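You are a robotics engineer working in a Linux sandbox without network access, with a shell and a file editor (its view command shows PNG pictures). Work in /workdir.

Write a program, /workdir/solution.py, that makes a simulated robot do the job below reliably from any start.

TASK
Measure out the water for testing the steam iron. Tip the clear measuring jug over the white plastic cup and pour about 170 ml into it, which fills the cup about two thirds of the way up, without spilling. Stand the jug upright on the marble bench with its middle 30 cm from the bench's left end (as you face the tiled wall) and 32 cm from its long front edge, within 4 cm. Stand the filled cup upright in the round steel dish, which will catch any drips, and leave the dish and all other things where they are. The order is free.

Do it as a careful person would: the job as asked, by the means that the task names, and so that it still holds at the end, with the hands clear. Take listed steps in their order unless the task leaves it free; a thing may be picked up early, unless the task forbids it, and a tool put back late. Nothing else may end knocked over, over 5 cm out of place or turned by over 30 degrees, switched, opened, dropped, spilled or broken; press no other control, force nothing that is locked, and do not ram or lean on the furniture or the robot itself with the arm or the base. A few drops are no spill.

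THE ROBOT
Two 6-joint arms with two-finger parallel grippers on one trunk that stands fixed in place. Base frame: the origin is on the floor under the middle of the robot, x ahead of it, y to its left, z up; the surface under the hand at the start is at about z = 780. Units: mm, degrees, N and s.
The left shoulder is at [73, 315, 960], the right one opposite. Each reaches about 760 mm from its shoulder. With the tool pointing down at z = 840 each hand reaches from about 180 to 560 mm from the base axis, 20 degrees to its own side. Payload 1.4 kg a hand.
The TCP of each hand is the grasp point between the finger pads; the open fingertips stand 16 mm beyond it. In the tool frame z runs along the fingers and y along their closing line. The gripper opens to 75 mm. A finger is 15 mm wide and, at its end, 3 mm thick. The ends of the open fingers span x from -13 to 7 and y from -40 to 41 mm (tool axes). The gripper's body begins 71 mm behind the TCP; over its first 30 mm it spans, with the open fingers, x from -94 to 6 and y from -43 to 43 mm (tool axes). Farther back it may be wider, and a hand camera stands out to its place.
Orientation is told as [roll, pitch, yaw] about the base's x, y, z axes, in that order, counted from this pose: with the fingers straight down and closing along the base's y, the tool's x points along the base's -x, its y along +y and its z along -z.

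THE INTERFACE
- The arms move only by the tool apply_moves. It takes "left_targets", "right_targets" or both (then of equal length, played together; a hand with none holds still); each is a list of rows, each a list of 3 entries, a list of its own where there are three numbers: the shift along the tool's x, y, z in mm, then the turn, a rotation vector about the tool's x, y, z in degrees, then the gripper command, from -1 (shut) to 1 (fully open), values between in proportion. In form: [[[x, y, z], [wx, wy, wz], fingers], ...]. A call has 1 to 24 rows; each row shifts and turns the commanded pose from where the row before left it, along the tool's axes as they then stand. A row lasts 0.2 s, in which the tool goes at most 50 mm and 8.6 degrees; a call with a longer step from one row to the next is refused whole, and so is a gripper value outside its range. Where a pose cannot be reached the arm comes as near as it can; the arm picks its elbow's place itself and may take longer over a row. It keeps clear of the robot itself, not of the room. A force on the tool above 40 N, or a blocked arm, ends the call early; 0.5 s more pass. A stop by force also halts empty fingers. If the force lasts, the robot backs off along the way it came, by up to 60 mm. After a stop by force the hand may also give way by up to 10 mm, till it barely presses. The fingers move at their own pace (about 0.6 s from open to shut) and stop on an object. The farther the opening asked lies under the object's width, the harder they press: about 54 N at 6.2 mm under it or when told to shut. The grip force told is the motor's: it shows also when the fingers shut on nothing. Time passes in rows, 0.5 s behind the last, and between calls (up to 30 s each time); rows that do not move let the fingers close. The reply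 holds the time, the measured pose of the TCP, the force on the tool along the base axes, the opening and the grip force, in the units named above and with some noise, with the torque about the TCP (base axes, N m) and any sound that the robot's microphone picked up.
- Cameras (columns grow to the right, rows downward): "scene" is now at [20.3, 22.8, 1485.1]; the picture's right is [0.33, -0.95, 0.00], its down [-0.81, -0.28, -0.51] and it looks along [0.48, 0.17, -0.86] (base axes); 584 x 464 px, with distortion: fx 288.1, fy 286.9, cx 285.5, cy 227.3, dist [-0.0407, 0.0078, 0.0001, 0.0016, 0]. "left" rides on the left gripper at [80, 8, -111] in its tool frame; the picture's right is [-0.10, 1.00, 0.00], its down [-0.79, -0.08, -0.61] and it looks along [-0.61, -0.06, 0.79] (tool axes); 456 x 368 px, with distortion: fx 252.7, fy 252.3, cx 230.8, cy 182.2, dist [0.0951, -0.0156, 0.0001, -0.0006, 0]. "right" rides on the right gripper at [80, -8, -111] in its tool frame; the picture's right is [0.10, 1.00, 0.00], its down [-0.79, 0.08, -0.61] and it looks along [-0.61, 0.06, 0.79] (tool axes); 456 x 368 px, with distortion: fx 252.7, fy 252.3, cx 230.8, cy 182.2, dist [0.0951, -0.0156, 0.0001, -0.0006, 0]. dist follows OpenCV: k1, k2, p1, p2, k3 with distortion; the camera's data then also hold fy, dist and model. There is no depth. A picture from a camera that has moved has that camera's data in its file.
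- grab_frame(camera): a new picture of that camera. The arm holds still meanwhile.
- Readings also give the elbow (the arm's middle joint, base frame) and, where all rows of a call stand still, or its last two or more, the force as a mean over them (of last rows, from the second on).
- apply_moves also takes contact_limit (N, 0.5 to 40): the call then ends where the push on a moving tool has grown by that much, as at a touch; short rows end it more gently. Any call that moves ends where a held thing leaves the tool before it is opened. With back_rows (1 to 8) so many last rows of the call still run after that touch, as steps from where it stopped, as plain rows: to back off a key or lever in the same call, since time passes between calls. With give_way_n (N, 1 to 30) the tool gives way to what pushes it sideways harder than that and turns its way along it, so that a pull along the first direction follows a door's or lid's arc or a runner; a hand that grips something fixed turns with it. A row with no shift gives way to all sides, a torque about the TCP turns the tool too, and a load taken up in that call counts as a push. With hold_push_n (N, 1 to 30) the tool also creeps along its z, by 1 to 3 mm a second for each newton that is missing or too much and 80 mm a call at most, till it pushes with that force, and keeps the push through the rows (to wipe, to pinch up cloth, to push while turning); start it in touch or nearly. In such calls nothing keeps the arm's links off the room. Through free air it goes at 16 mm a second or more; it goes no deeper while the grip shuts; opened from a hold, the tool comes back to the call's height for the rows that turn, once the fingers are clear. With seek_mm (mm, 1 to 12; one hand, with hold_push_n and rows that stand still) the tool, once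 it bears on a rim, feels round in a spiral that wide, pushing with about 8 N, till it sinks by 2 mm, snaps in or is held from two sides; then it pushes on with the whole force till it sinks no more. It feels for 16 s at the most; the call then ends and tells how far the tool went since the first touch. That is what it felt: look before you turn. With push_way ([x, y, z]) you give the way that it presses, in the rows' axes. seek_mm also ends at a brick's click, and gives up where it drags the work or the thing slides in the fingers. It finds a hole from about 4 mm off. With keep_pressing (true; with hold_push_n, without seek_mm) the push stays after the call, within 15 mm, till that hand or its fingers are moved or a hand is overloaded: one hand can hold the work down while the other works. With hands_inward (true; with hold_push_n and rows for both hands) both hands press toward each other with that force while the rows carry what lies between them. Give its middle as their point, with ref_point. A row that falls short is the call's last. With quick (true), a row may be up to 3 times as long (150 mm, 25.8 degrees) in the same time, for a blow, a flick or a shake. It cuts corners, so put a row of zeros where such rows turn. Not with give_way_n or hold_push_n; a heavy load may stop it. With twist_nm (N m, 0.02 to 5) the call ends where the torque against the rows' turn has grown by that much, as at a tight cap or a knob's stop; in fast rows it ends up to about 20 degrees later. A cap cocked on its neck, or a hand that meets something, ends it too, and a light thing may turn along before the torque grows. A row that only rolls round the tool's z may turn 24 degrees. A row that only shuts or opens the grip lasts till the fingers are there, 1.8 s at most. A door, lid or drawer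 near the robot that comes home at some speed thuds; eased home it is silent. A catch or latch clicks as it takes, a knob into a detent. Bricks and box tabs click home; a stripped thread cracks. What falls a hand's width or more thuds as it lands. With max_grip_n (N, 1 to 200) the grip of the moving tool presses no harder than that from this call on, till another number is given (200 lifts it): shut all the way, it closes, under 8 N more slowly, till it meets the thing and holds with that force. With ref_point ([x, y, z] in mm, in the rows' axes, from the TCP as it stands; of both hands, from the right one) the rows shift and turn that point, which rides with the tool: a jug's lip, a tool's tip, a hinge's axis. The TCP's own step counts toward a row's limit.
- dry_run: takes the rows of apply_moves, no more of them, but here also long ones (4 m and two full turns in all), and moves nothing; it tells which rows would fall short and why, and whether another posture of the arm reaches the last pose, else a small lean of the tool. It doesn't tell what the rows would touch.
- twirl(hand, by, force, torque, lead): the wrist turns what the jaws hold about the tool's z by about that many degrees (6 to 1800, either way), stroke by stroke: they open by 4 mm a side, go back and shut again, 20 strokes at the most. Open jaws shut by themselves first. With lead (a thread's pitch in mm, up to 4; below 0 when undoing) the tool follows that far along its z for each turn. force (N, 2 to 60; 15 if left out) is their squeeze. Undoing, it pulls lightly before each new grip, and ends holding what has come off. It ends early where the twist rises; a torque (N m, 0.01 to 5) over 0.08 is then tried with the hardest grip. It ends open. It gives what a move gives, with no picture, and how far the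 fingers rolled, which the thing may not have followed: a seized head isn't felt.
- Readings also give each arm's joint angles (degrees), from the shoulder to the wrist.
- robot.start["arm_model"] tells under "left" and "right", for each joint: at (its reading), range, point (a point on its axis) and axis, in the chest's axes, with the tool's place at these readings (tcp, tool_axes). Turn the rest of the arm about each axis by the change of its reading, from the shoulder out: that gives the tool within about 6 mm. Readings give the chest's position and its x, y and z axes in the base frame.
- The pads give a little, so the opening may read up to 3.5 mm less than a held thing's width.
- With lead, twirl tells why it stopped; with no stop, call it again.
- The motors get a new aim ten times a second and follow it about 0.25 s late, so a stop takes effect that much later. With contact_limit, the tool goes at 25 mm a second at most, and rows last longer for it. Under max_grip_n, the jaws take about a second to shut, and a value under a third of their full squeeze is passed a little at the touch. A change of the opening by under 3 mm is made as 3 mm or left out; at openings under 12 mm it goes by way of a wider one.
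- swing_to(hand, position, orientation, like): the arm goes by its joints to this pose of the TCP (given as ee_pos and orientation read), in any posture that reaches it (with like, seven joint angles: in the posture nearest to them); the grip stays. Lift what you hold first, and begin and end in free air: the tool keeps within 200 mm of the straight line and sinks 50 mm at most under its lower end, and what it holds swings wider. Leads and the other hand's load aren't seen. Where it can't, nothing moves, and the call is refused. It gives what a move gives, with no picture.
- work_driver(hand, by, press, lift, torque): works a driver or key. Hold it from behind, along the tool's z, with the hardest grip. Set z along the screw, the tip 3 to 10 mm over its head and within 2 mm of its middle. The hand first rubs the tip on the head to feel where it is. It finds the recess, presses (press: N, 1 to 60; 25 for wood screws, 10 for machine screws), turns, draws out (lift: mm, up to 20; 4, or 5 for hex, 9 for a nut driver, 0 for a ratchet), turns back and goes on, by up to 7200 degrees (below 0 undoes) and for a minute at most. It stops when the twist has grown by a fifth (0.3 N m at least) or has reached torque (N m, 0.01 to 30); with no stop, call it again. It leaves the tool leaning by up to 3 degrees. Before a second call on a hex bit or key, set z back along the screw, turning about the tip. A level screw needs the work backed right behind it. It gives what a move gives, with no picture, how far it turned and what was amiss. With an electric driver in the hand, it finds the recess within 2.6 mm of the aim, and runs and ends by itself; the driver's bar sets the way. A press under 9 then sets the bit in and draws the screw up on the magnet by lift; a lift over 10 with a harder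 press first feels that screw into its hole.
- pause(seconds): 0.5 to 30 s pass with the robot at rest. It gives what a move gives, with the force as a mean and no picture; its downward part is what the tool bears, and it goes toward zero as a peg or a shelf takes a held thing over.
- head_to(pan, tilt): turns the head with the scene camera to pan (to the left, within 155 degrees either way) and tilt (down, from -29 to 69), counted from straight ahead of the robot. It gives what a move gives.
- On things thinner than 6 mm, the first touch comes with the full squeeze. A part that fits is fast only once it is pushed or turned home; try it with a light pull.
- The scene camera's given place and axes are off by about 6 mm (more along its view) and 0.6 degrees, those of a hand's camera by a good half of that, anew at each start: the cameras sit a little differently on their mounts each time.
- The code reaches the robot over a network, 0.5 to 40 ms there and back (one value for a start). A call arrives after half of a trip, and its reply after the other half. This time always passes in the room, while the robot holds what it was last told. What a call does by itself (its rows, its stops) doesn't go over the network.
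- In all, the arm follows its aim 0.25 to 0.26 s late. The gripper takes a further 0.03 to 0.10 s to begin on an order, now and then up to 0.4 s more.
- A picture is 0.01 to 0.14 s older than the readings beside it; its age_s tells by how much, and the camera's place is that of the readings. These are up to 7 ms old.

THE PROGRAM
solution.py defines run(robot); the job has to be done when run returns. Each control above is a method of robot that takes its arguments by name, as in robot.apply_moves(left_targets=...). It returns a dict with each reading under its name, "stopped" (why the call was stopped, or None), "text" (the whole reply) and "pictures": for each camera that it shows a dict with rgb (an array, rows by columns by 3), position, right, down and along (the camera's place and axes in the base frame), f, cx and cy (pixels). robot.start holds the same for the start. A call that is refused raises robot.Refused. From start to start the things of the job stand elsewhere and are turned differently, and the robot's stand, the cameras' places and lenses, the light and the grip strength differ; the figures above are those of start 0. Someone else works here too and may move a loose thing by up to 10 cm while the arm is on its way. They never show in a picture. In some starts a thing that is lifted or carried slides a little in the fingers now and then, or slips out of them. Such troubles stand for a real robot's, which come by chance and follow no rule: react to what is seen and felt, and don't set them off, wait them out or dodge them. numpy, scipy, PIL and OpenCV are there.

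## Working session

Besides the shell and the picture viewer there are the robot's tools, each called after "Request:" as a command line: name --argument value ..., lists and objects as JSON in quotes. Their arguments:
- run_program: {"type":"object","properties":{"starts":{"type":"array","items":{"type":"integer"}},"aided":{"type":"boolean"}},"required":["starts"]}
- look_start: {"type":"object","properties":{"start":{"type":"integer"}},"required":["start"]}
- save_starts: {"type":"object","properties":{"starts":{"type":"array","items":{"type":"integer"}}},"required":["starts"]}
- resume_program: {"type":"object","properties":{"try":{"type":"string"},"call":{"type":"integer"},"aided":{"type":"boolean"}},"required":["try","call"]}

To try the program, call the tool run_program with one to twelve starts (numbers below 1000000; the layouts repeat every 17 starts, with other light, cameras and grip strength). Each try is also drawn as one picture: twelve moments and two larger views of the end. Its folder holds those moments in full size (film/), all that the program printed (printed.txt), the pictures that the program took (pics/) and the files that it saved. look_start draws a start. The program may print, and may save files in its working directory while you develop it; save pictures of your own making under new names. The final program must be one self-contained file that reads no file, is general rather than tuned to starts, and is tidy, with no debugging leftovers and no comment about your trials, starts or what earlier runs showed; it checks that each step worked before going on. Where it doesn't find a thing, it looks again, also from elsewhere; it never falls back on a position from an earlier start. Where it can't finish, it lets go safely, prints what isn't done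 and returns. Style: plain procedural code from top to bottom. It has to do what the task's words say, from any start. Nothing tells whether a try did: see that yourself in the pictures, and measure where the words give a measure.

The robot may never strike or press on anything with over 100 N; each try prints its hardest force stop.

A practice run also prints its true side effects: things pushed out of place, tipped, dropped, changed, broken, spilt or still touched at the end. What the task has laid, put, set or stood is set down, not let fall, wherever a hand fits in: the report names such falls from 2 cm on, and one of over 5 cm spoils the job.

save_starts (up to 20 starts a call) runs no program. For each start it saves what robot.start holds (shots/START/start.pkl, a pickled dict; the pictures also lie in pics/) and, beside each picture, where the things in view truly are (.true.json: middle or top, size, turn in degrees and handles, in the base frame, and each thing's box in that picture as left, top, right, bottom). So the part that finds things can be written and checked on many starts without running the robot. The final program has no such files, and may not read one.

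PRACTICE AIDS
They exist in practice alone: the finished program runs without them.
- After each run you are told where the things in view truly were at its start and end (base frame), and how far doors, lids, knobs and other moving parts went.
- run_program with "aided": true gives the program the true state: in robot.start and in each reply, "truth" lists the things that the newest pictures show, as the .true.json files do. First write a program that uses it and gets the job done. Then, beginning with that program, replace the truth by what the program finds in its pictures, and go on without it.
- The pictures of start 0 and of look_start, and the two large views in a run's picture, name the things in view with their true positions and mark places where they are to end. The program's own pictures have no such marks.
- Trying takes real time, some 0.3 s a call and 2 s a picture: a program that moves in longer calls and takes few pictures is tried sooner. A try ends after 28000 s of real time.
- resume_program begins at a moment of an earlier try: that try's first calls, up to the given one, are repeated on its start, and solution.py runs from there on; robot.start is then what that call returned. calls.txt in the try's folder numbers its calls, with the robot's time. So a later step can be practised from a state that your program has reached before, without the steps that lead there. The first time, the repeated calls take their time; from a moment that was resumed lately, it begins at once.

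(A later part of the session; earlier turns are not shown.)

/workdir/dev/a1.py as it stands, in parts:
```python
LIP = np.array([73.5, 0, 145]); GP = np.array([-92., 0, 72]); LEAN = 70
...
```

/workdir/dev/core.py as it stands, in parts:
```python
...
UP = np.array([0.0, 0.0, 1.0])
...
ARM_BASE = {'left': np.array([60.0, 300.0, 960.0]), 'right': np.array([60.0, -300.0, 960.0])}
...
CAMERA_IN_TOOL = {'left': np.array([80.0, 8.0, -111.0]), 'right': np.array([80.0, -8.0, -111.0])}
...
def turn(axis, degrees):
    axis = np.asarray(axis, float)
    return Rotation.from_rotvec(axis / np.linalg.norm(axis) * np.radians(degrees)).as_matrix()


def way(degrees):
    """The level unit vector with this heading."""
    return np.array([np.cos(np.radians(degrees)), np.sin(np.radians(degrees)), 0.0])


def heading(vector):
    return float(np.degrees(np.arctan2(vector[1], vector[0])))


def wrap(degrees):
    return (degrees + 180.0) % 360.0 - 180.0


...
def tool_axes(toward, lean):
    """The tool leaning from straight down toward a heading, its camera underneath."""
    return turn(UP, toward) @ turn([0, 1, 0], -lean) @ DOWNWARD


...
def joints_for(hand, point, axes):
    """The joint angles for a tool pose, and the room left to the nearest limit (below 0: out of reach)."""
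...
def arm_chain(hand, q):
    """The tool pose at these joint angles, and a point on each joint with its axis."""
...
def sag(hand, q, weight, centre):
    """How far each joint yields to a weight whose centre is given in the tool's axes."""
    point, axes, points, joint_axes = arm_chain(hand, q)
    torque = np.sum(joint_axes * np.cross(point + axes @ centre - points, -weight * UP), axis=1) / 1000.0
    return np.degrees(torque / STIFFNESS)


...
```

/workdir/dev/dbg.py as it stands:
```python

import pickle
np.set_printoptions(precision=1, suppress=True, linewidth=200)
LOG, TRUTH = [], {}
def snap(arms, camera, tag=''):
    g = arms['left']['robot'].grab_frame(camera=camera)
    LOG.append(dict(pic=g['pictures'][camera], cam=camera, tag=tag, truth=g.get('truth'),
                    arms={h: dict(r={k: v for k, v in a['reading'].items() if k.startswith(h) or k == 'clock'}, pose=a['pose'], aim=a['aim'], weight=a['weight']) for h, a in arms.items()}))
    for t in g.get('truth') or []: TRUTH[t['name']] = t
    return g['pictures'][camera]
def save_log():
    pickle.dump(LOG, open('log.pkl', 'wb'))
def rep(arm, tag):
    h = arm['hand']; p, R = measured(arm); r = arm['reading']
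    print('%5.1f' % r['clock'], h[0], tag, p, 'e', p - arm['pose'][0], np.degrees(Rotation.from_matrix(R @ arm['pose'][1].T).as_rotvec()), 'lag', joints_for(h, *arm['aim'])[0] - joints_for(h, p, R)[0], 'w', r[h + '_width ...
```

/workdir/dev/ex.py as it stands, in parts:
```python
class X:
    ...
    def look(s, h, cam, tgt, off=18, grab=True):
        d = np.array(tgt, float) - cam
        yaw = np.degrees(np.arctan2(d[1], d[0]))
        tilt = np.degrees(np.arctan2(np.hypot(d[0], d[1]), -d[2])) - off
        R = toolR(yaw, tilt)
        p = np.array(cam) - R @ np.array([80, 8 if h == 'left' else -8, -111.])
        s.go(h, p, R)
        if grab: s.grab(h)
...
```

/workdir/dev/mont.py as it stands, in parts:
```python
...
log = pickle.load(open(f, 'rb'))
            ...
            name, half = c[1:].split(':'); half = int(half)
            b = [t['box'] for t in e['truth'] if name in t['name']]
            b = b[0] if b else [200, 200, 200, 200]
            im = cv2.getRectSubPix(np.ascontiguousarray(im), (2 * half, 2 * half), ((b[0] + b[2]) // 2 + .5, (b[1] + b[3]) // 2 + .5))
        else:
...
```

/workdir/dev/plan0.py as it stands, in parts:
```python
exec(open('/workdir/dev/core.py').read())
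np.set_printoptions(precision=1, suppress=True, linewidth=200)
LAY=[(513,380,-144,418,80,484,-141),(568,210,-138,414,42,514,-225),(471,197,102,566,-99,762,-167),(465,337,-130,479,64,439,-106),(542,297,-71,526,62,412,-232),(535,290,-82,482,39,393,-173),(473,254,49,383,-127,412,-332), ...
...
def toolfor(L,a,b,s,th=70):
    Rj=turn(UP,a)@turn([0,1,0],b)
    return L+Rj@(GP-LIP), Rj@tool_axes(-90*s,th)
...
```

View /tmp/m1.png

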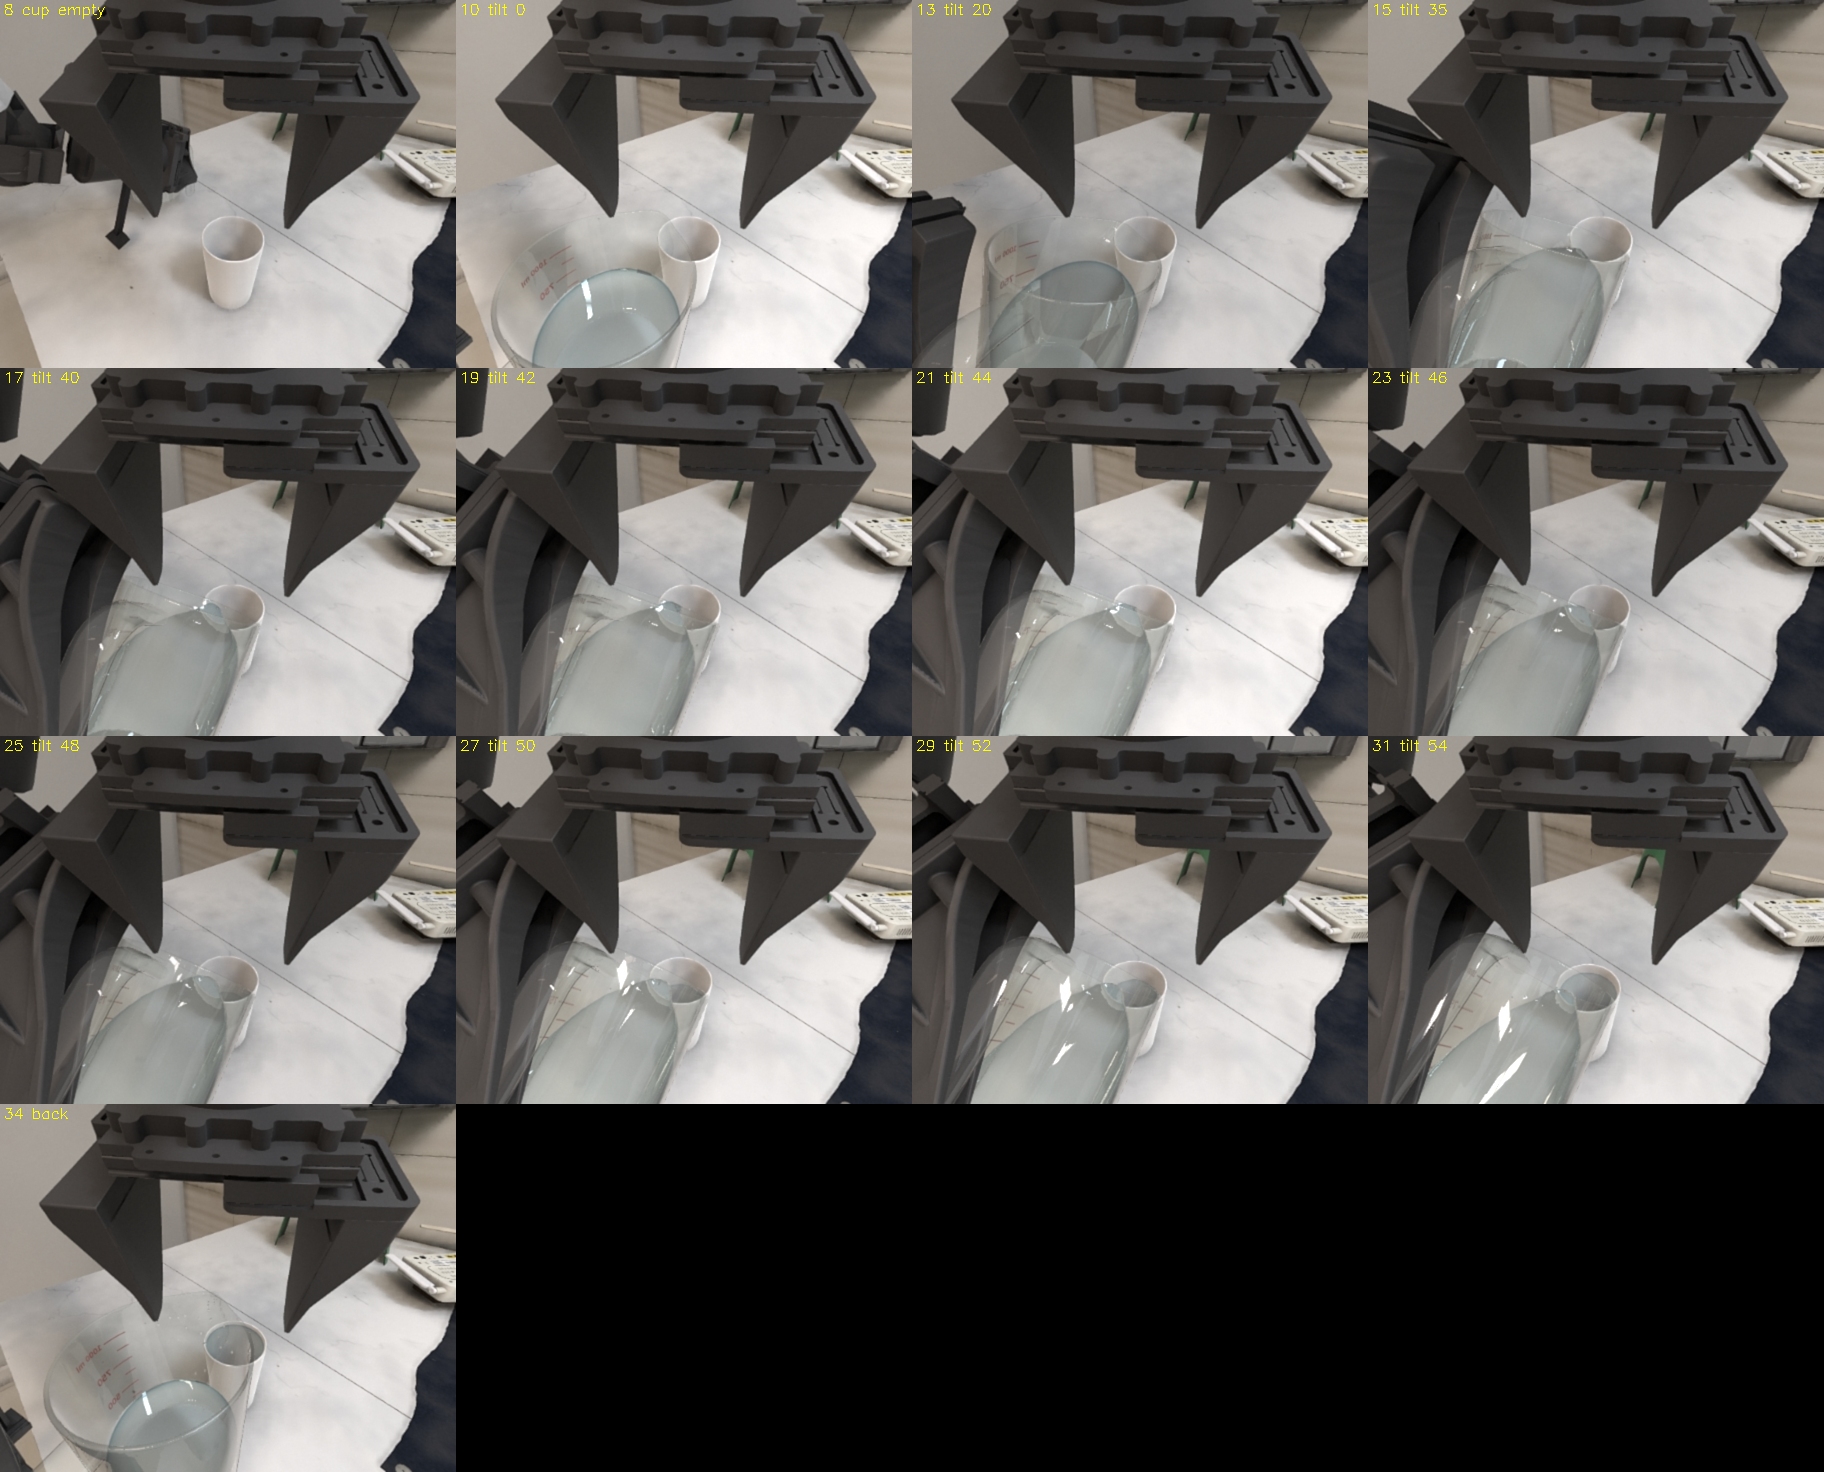

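View /tmp/m.png

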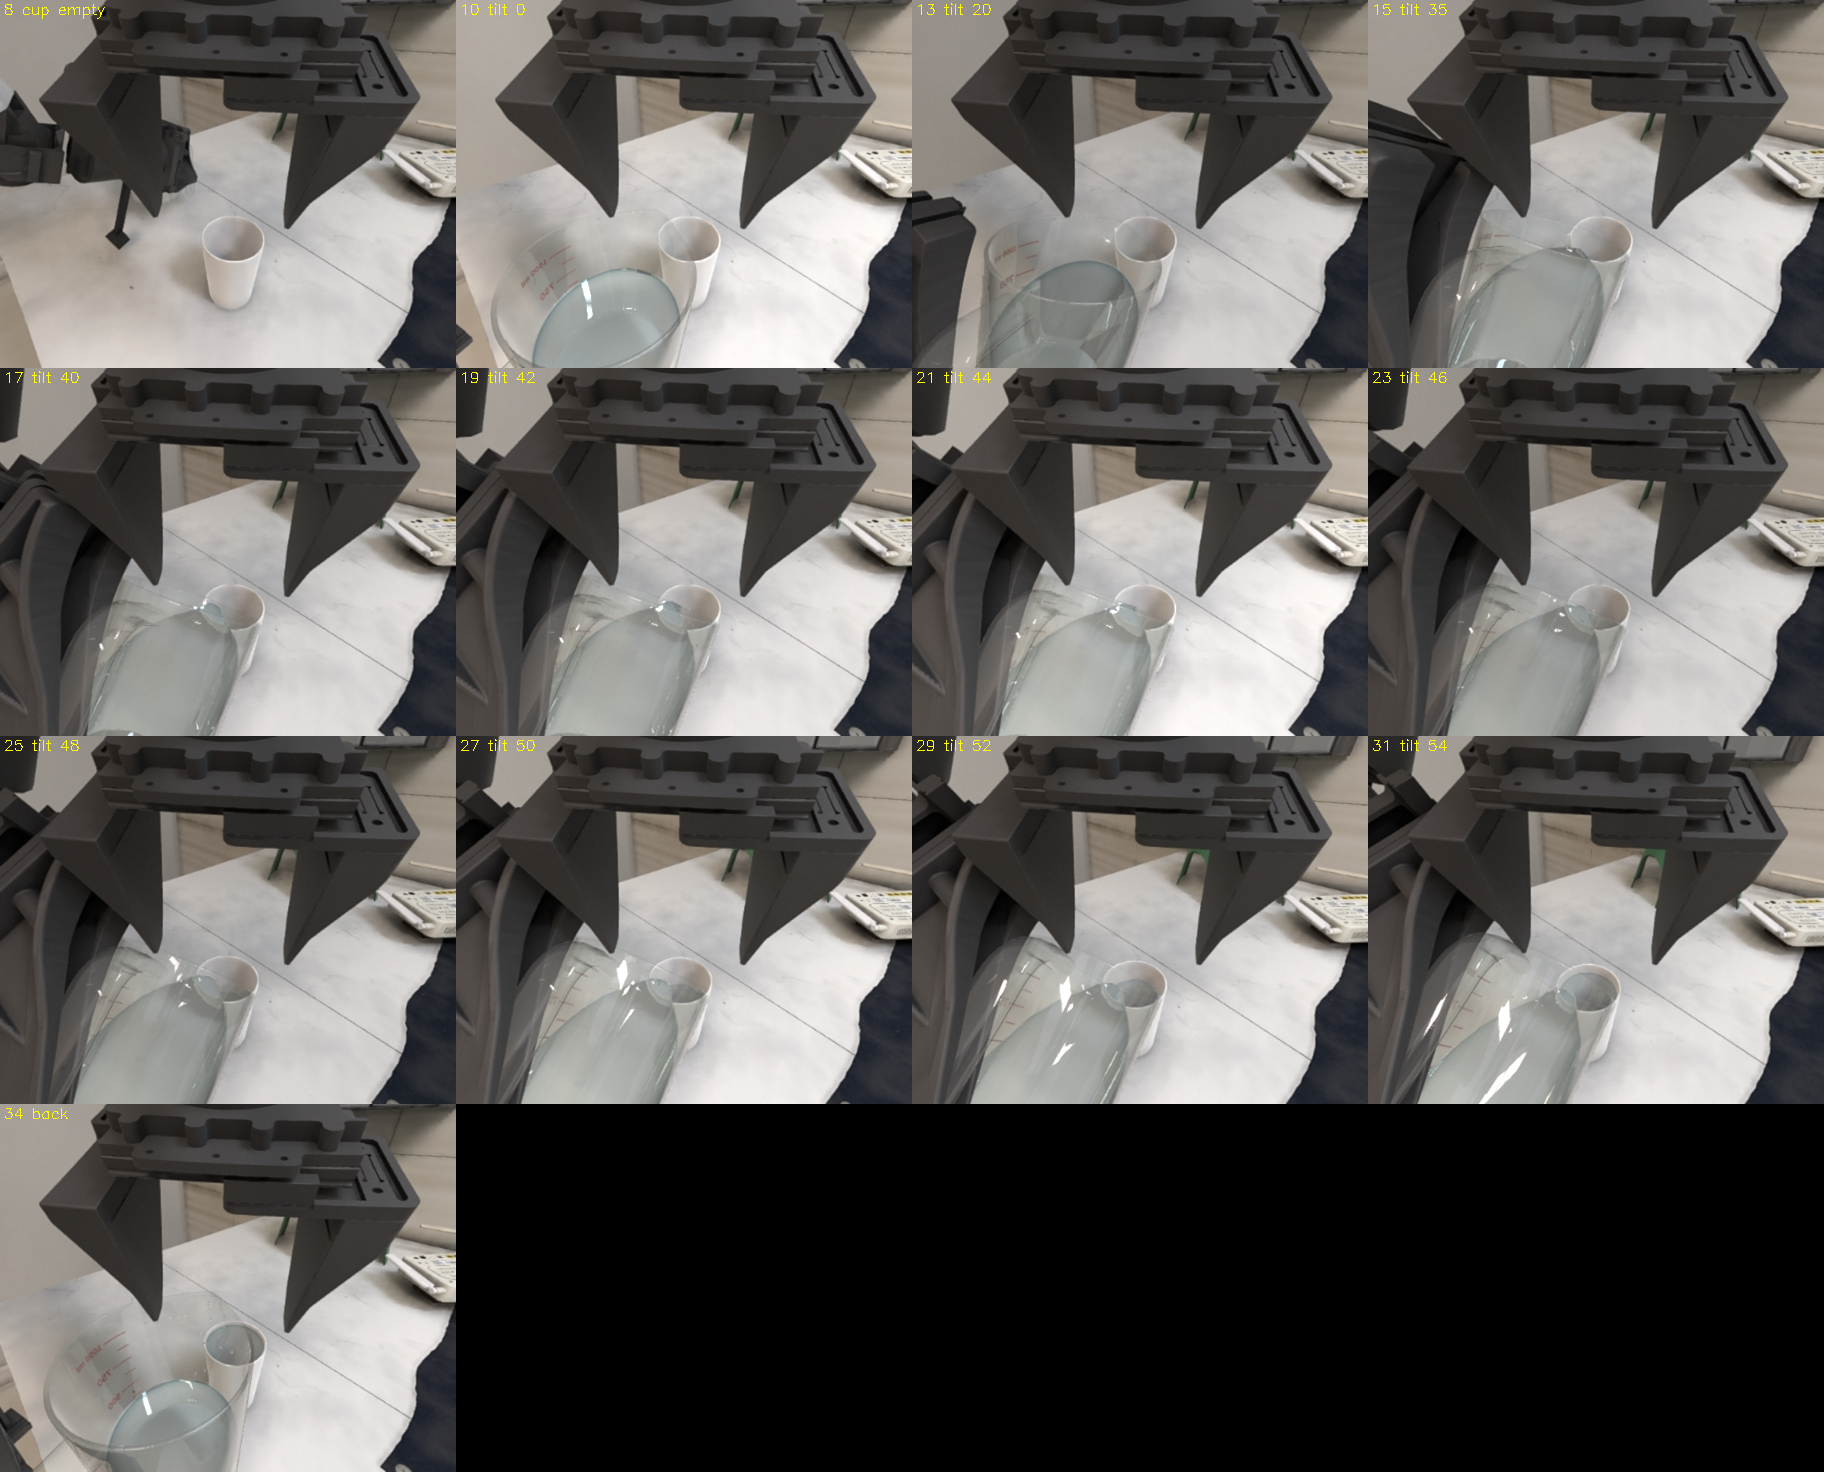

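```bash
cd /workdir; cat >> dev/core.py <<'EOF'


# ---------------------------------------------------------------- cameras

def camera_axes(picture):
    return np.array([picture['right'], picture['down'], picture['along']], float)


def project(picture, points):
    """Pixels (column, row) of points in the base frame; points far outside the view land outside the picture."""
    local = (np.asarray(points, float) - picture['position']) @ camera_axes(picture).T
    depth = np.maximum(local[..., 2], 1.0)
    x, y = np.clip(local[..., 0] / depth, -1.8, 1.8), np.clip(local[..., 1] / depth, -1.8, 1.8)
    k1, k2, p1, p2, k3 = picture['dist']
    r2 = np.minimum(x * x + y * y, 3.0)
    scale = 1 + r2 * (k1 + r2 * (k2 + r2 * k3))
    column = picture['f'] * (x * scale + 2 * p1 * x * y + p2 * (r2 + 2 * x * x)) + picture['cx']
    row = picture['fy'] * (y * scale + 2 * p2 * x * y + p1 * (r2 + 2 * y * y)) + picture['cy']
    return np.stack([column, row], axis=-1)


def sight_lines(picture, pixels):
    """The unit vectors, in the base frame, along which these pixels look."""
    matrix = np.array([[picture['f'], 0, picture['cx']], [0, picture['fy'], picture['cy']], [0, 0, 1.0]])
    level = cv2.undistortPoints(np.asarray(pixels, float).reshape(-1, 1, 2), matrix, np.array(picture['dist'], float))[:, 0]
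    lines = np.column_stack([level, np.ones(len(level))]) @ camera_axes(picture)
    return lines / np.linalg.norm(lines, axis=1, keepdims=True)
EOF
python3 - <<'EOF'
s=open('/workdir/dev/mont.py').read()
s=s.replace("""            b = [t['box'] for t in e['truth'] if name in t['name']]
            b = b[0] if b else [200, 200, 200, 200]
""","""            cs = [t['centre'] for ee in log[:i + 1] for t in ee['truth'] or [] if name in t['name']]
            u = project(e['pic'], np.array(cs[-1]) + (UP * 40 if 'cup' in name else 0)); b = [int(u[0]), int(u[1])] * 2
""").replace("# usage","exec(open('/workdir/dev/core.py').read())\n# usage")
open('/workdir/dev/mont.py','w').write(s)
EOF
python3 dev/mont.py 032_start5 scene "tilt 0,tilt 2,tilt 35,tilt 40,tilt 46,tilt 50,tilt 54,back" 4 2 @cup:90;  cp /tmp/m.png /tmp/m1.png; python3 dev/mont.py 032_start5 right "cup,tilt 3,tilt 4,tilt 5,back" 4 3.5 @cup:48
```

```text
/workdir/runs/032_start5/log.pkl 35 8
/workdir/runs/032_start5/log.pkl 35 12
```

View /tmp/m1.png

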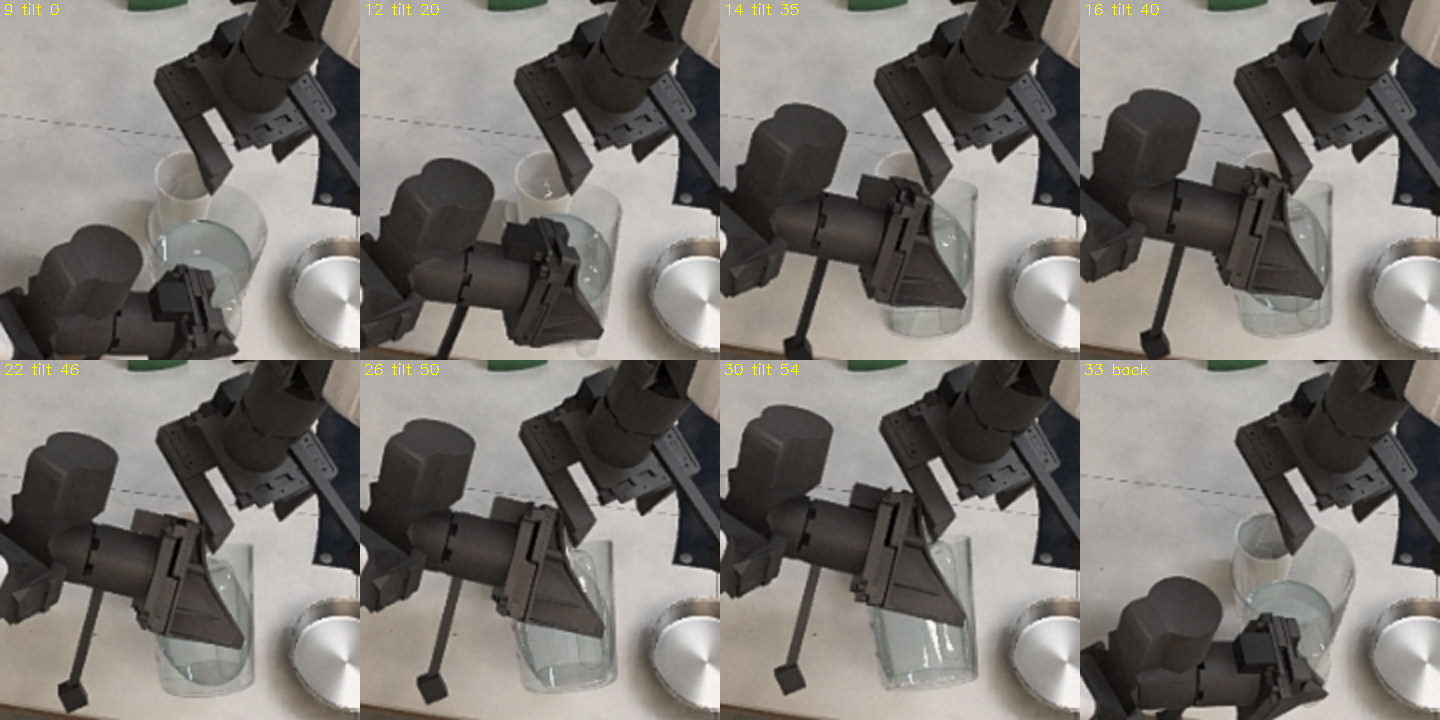

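View /tmp/m.png

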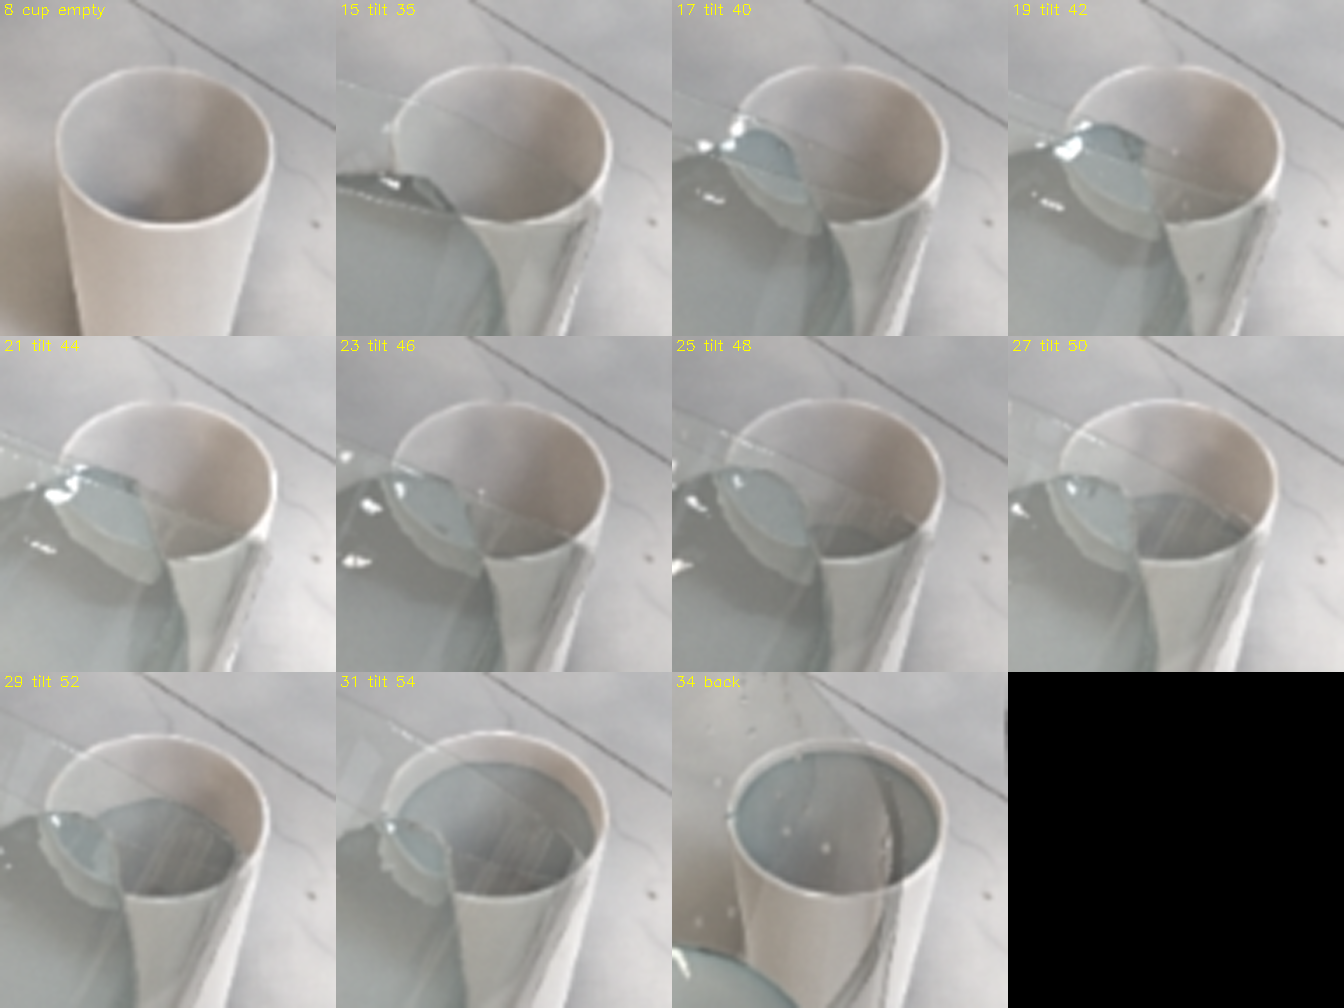

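```bash
cd /workdir
cat > dev/plan1.py <<'EOF'
exec(open('/workdir/dev/plan0.py').read().split("if __name__")[0])
CAMR=np.array([[0.10,1.0,0],[-.79,.08,-.61],[-.61,.06,.79]]); CAMR/=np.linalg.norm(CAMR,axis=1,keepdims=True)
HB=np.array([[0,0,0,25],[-15,32,-30,30],[-15,-32,-30,30],[-44,35,-86,52],[-44,-35,-86,52],[-44,0,-140,45],[80,0,-111,18],[35,0,-125,18]],float)
def body(hand,p,R):
    q=joints_for(hand,p,R)[0]; pts=arm_chain(hand,q)[2]
    c=[*(p+HB[:,:3]@R.T),pts[4],pts[3],(pts[2]+2*pts[3])/3,(2*pts[2]+pts[3])/3,pts[2]]
    return np.array(c),np.r_[HB[:,3],60,50,45,45,55]
def gap(a,b): return (np.linalg.norm(a[0][:,None]-b[0],axis=2)-a[1][:,None]-b[1]).min()
def view(C,bear,el,dist,u,v,roll):
    d=np.cos(np.radians(el))*way(bear)-np.sin(np.radians(el))*UP
    ray=np.array([np.tan(np.radians(u)),-np.tan(np.radians(v)),1])@CAMR; ray/=np.linalg.norm(ray)
    R0=tool_axes(bear,90-el-37.6+v)
    R1=Rotation.align_vectors([d],[R0@ray])[0].as_matrix()@R0
    R=turn(d,roll)@R1
    return C-dist*d-R@CAMERA_IN_TOOL['right'],R
for i,l in enumerate(LAY):
    J=np.array([l[0],l[1],0.]);C=np.array([l[3],l[4],880.])
    H=J+80*way(l[2]); az=heading(H-ARM_BASE['left']); s=1 if wrap(l[2]+180-az)>0 else -1
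    cen=tool_axes(-90*s,70).T@(np.array([5,0,42])-GP)
    azc=heading(C-ARM_BASE['left']); best=None
    for rel in range(-60,31,5):
        a=azc+rel+90*s; m=[];y=[]
        for b,x,z in ((15,45,75),(50,15,25),(70,15,25)):
            q,mm=joints_for('left',*toolfor(C-x*way(a)+UP*z,a,b,s)); sg=sag('left',q,7,cen)
            m.append(min(mm,joints_for('left',*arm_chain('left',q-sg)[:2])[1])); y.append(sg[3])
        sc=min(min(m),18)-y[1]
        if best is None or sc>best[0]: best=(sc,a,rel,min(m),y)
    a=best[1]
    cs=[];rs=[]
    for b,x,z in ((0,55,90),(30,25,50),(50,15,25),(70,15,25)):
        L=C-x*way(a)+UP*z; c,r=body('left',*toolfor(L,a,b,s)); Rj=turn(UP,a)@turn([0,1,0],b)
        cs+=[*c,*[L+Rj@(np.array([0,0,h])-LIP) for h in (35,80,115)]]; rs+=[*r,62,62,68]
    LB=(np.array(cs),np.array(rs))
    side=a-90*s+180; out=[]
    for off in (-30,-15,0,15,30,45,60):   # + = toward the front of the spout
        bb=None
        for el in (45,50,55):
          for dist in (260,300,340):
            for u in (-20,0,20):
              for v in (8,20):
                for roll in range(-120,121,30):
                    p,R=view(C,side+s*off,el,dist,u,v,roll); m=joints_for('right',p,R)[1]
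                    if m<10: continue
                    g=gap(body('right',p,R),LB)
                    if g<35: continue
                    sc=el-dist/8
                    if bb is None or sc>bb[0]: bb=(sc,el,dist,u,v,roll)
        out.append('%d:'%off+('-' if bb is None else '%d/%d/%d'%(bb[1],bb[2],bb[5])))
    print('%2d %2d a %4.0f rel %3d m %2.0f sag %.1f %.1f side %4.0f'%(i,s,wrap(a),best[2],best[3],best[4][0],best[4][1],wrap(side)),' '.join(out),flush=True)
EOF
time python3 dev/plan1.py
```

```text
 0  1 a   88 rel  30 m 34 sag 2.7 6.4 side  178 -30:- -15:- 0:- 15:- 30:- 45:- 60:-
 1  1 a   24 rel -30 m 20 sag 7.5 6.3 side  114 -30:55/300/120 -15:55/340/-60 0:55/340/-30 15:50/300/-30 30:- 45:- 60:-
 2 -1 a  -98 rel  30 m 35 sag 7.7 6.2 side  172 -30:- -15:- 0:- 15:- 30:- 45:- 60:45/260/-30
 3  1 a   21 rel -40 m 19 sag 7.7 5.2 side  111 -30:45/260/120 -15:55/340/-60 0:45/300/-30 15:- 30:- 45:- 60:-
 4  1 a   23 rel -40 m 20 sag 7.7 5.2 side  113 -30:45/340/-60 -15:50/340/-60 0:- 15:- 30:- 45:- 60:-
 5  1 a   18 rel -40 m 20 sag 7.7 5.2 side  108 -30:45/260/120 -15:55/340/-60 0:45/300/-30 15:45/300/-30 30:- 45:- 60:-
 6 -1 a -113 rel  30 m 34 sag 7.7 6.3 side  157 -30:- -15:- 0:- 15:55/260/-120 30:55/260/-120 45:50/260/-120 60:50/260/-30
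 7  1 a   14 rel -40 m 20 sag 7.7 5.2 side  104 -30:55/300/120 -15:55/340/-60 0:55/340/-30 15:55/300/-30 30:- 45:- 60:-
 8 -1 a -103 rel  30 m 34 sag 7.7 6.3 side  167 -30:- -15:- 0:- 15:- 30:- 45:- 60:55/300/-30
 9 -1 a -100 rel  30 m 29 sag 7.7 6.2 side  170 -30:- -15:- 0:- 15:- 30:- 45:- 60:45/260/-30
10  1 a   90 rel  30 m 33 sag 2.6 6.3 side -180 -30:- -15:- 0:- 15:- 30:- 45:- 60:-
11  1 a    6 rel -40 m 20 sag 7.7 5.2 side   96 -30:50/260/60 -15:55/260/120 0:45/260/30 15:55/300/-30 30:- 45:55/260/-120 60:-
12 -1 a -166 rel -45 m 24 sag 1.4 5.4 side  104 -30:- -15:55/340/-30 0:55/300/-60 15:55/260/-60 30:55/260/-60 45:55/260/-90 60:55/260/-120
13 -1 a -149 rel -35 m 17 sag 0.2 4.6 side  121 -30:- -15:50/340/-30 0:55/300/-60 15:55/260/-60 30:55/260/-90 45:55/260/-90 60:55/260/-120
14 -1 a -167 rel -45 m 22 sag 1.5 5.4 side  103 -30:- -15:55/340/-30 0:55/300/-30 15:55/260/-60 30:55/260/-60 45:55/260/-90 60:55/260/-120
15 -1 a  -98 rel  30 m 34 sag 7.7 6.3 side  172 -30:- -15:- 0:- 15:- 30:- 45:- 60:55/300/-30
16  1 a   27 rel -40 m 21 sag 7.7 5.2 side  117 -30:45/340/-60 -15:50/340/-60 0:- 15:- 30:- 45:- 60:-
real	0m26.965s
user	0m27.011s
sys	0m0.125s
```

```bash
cd /workdir; ls; ls dev
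```

```text
dev
pics
runs
shots
solution.py
start0
a1.py
base.py
core.py
counter
dbg.py
e1.py
e10.py
e11.py
e12.py
e13.py
e14.py
e15.py
e16.py
e2.py
e3.py
e4.py
e5.py
e6.py
e7.py
e8.py
e9.py
ex.py
mont.py
plan0.py
plan1.py
pr.sh
```

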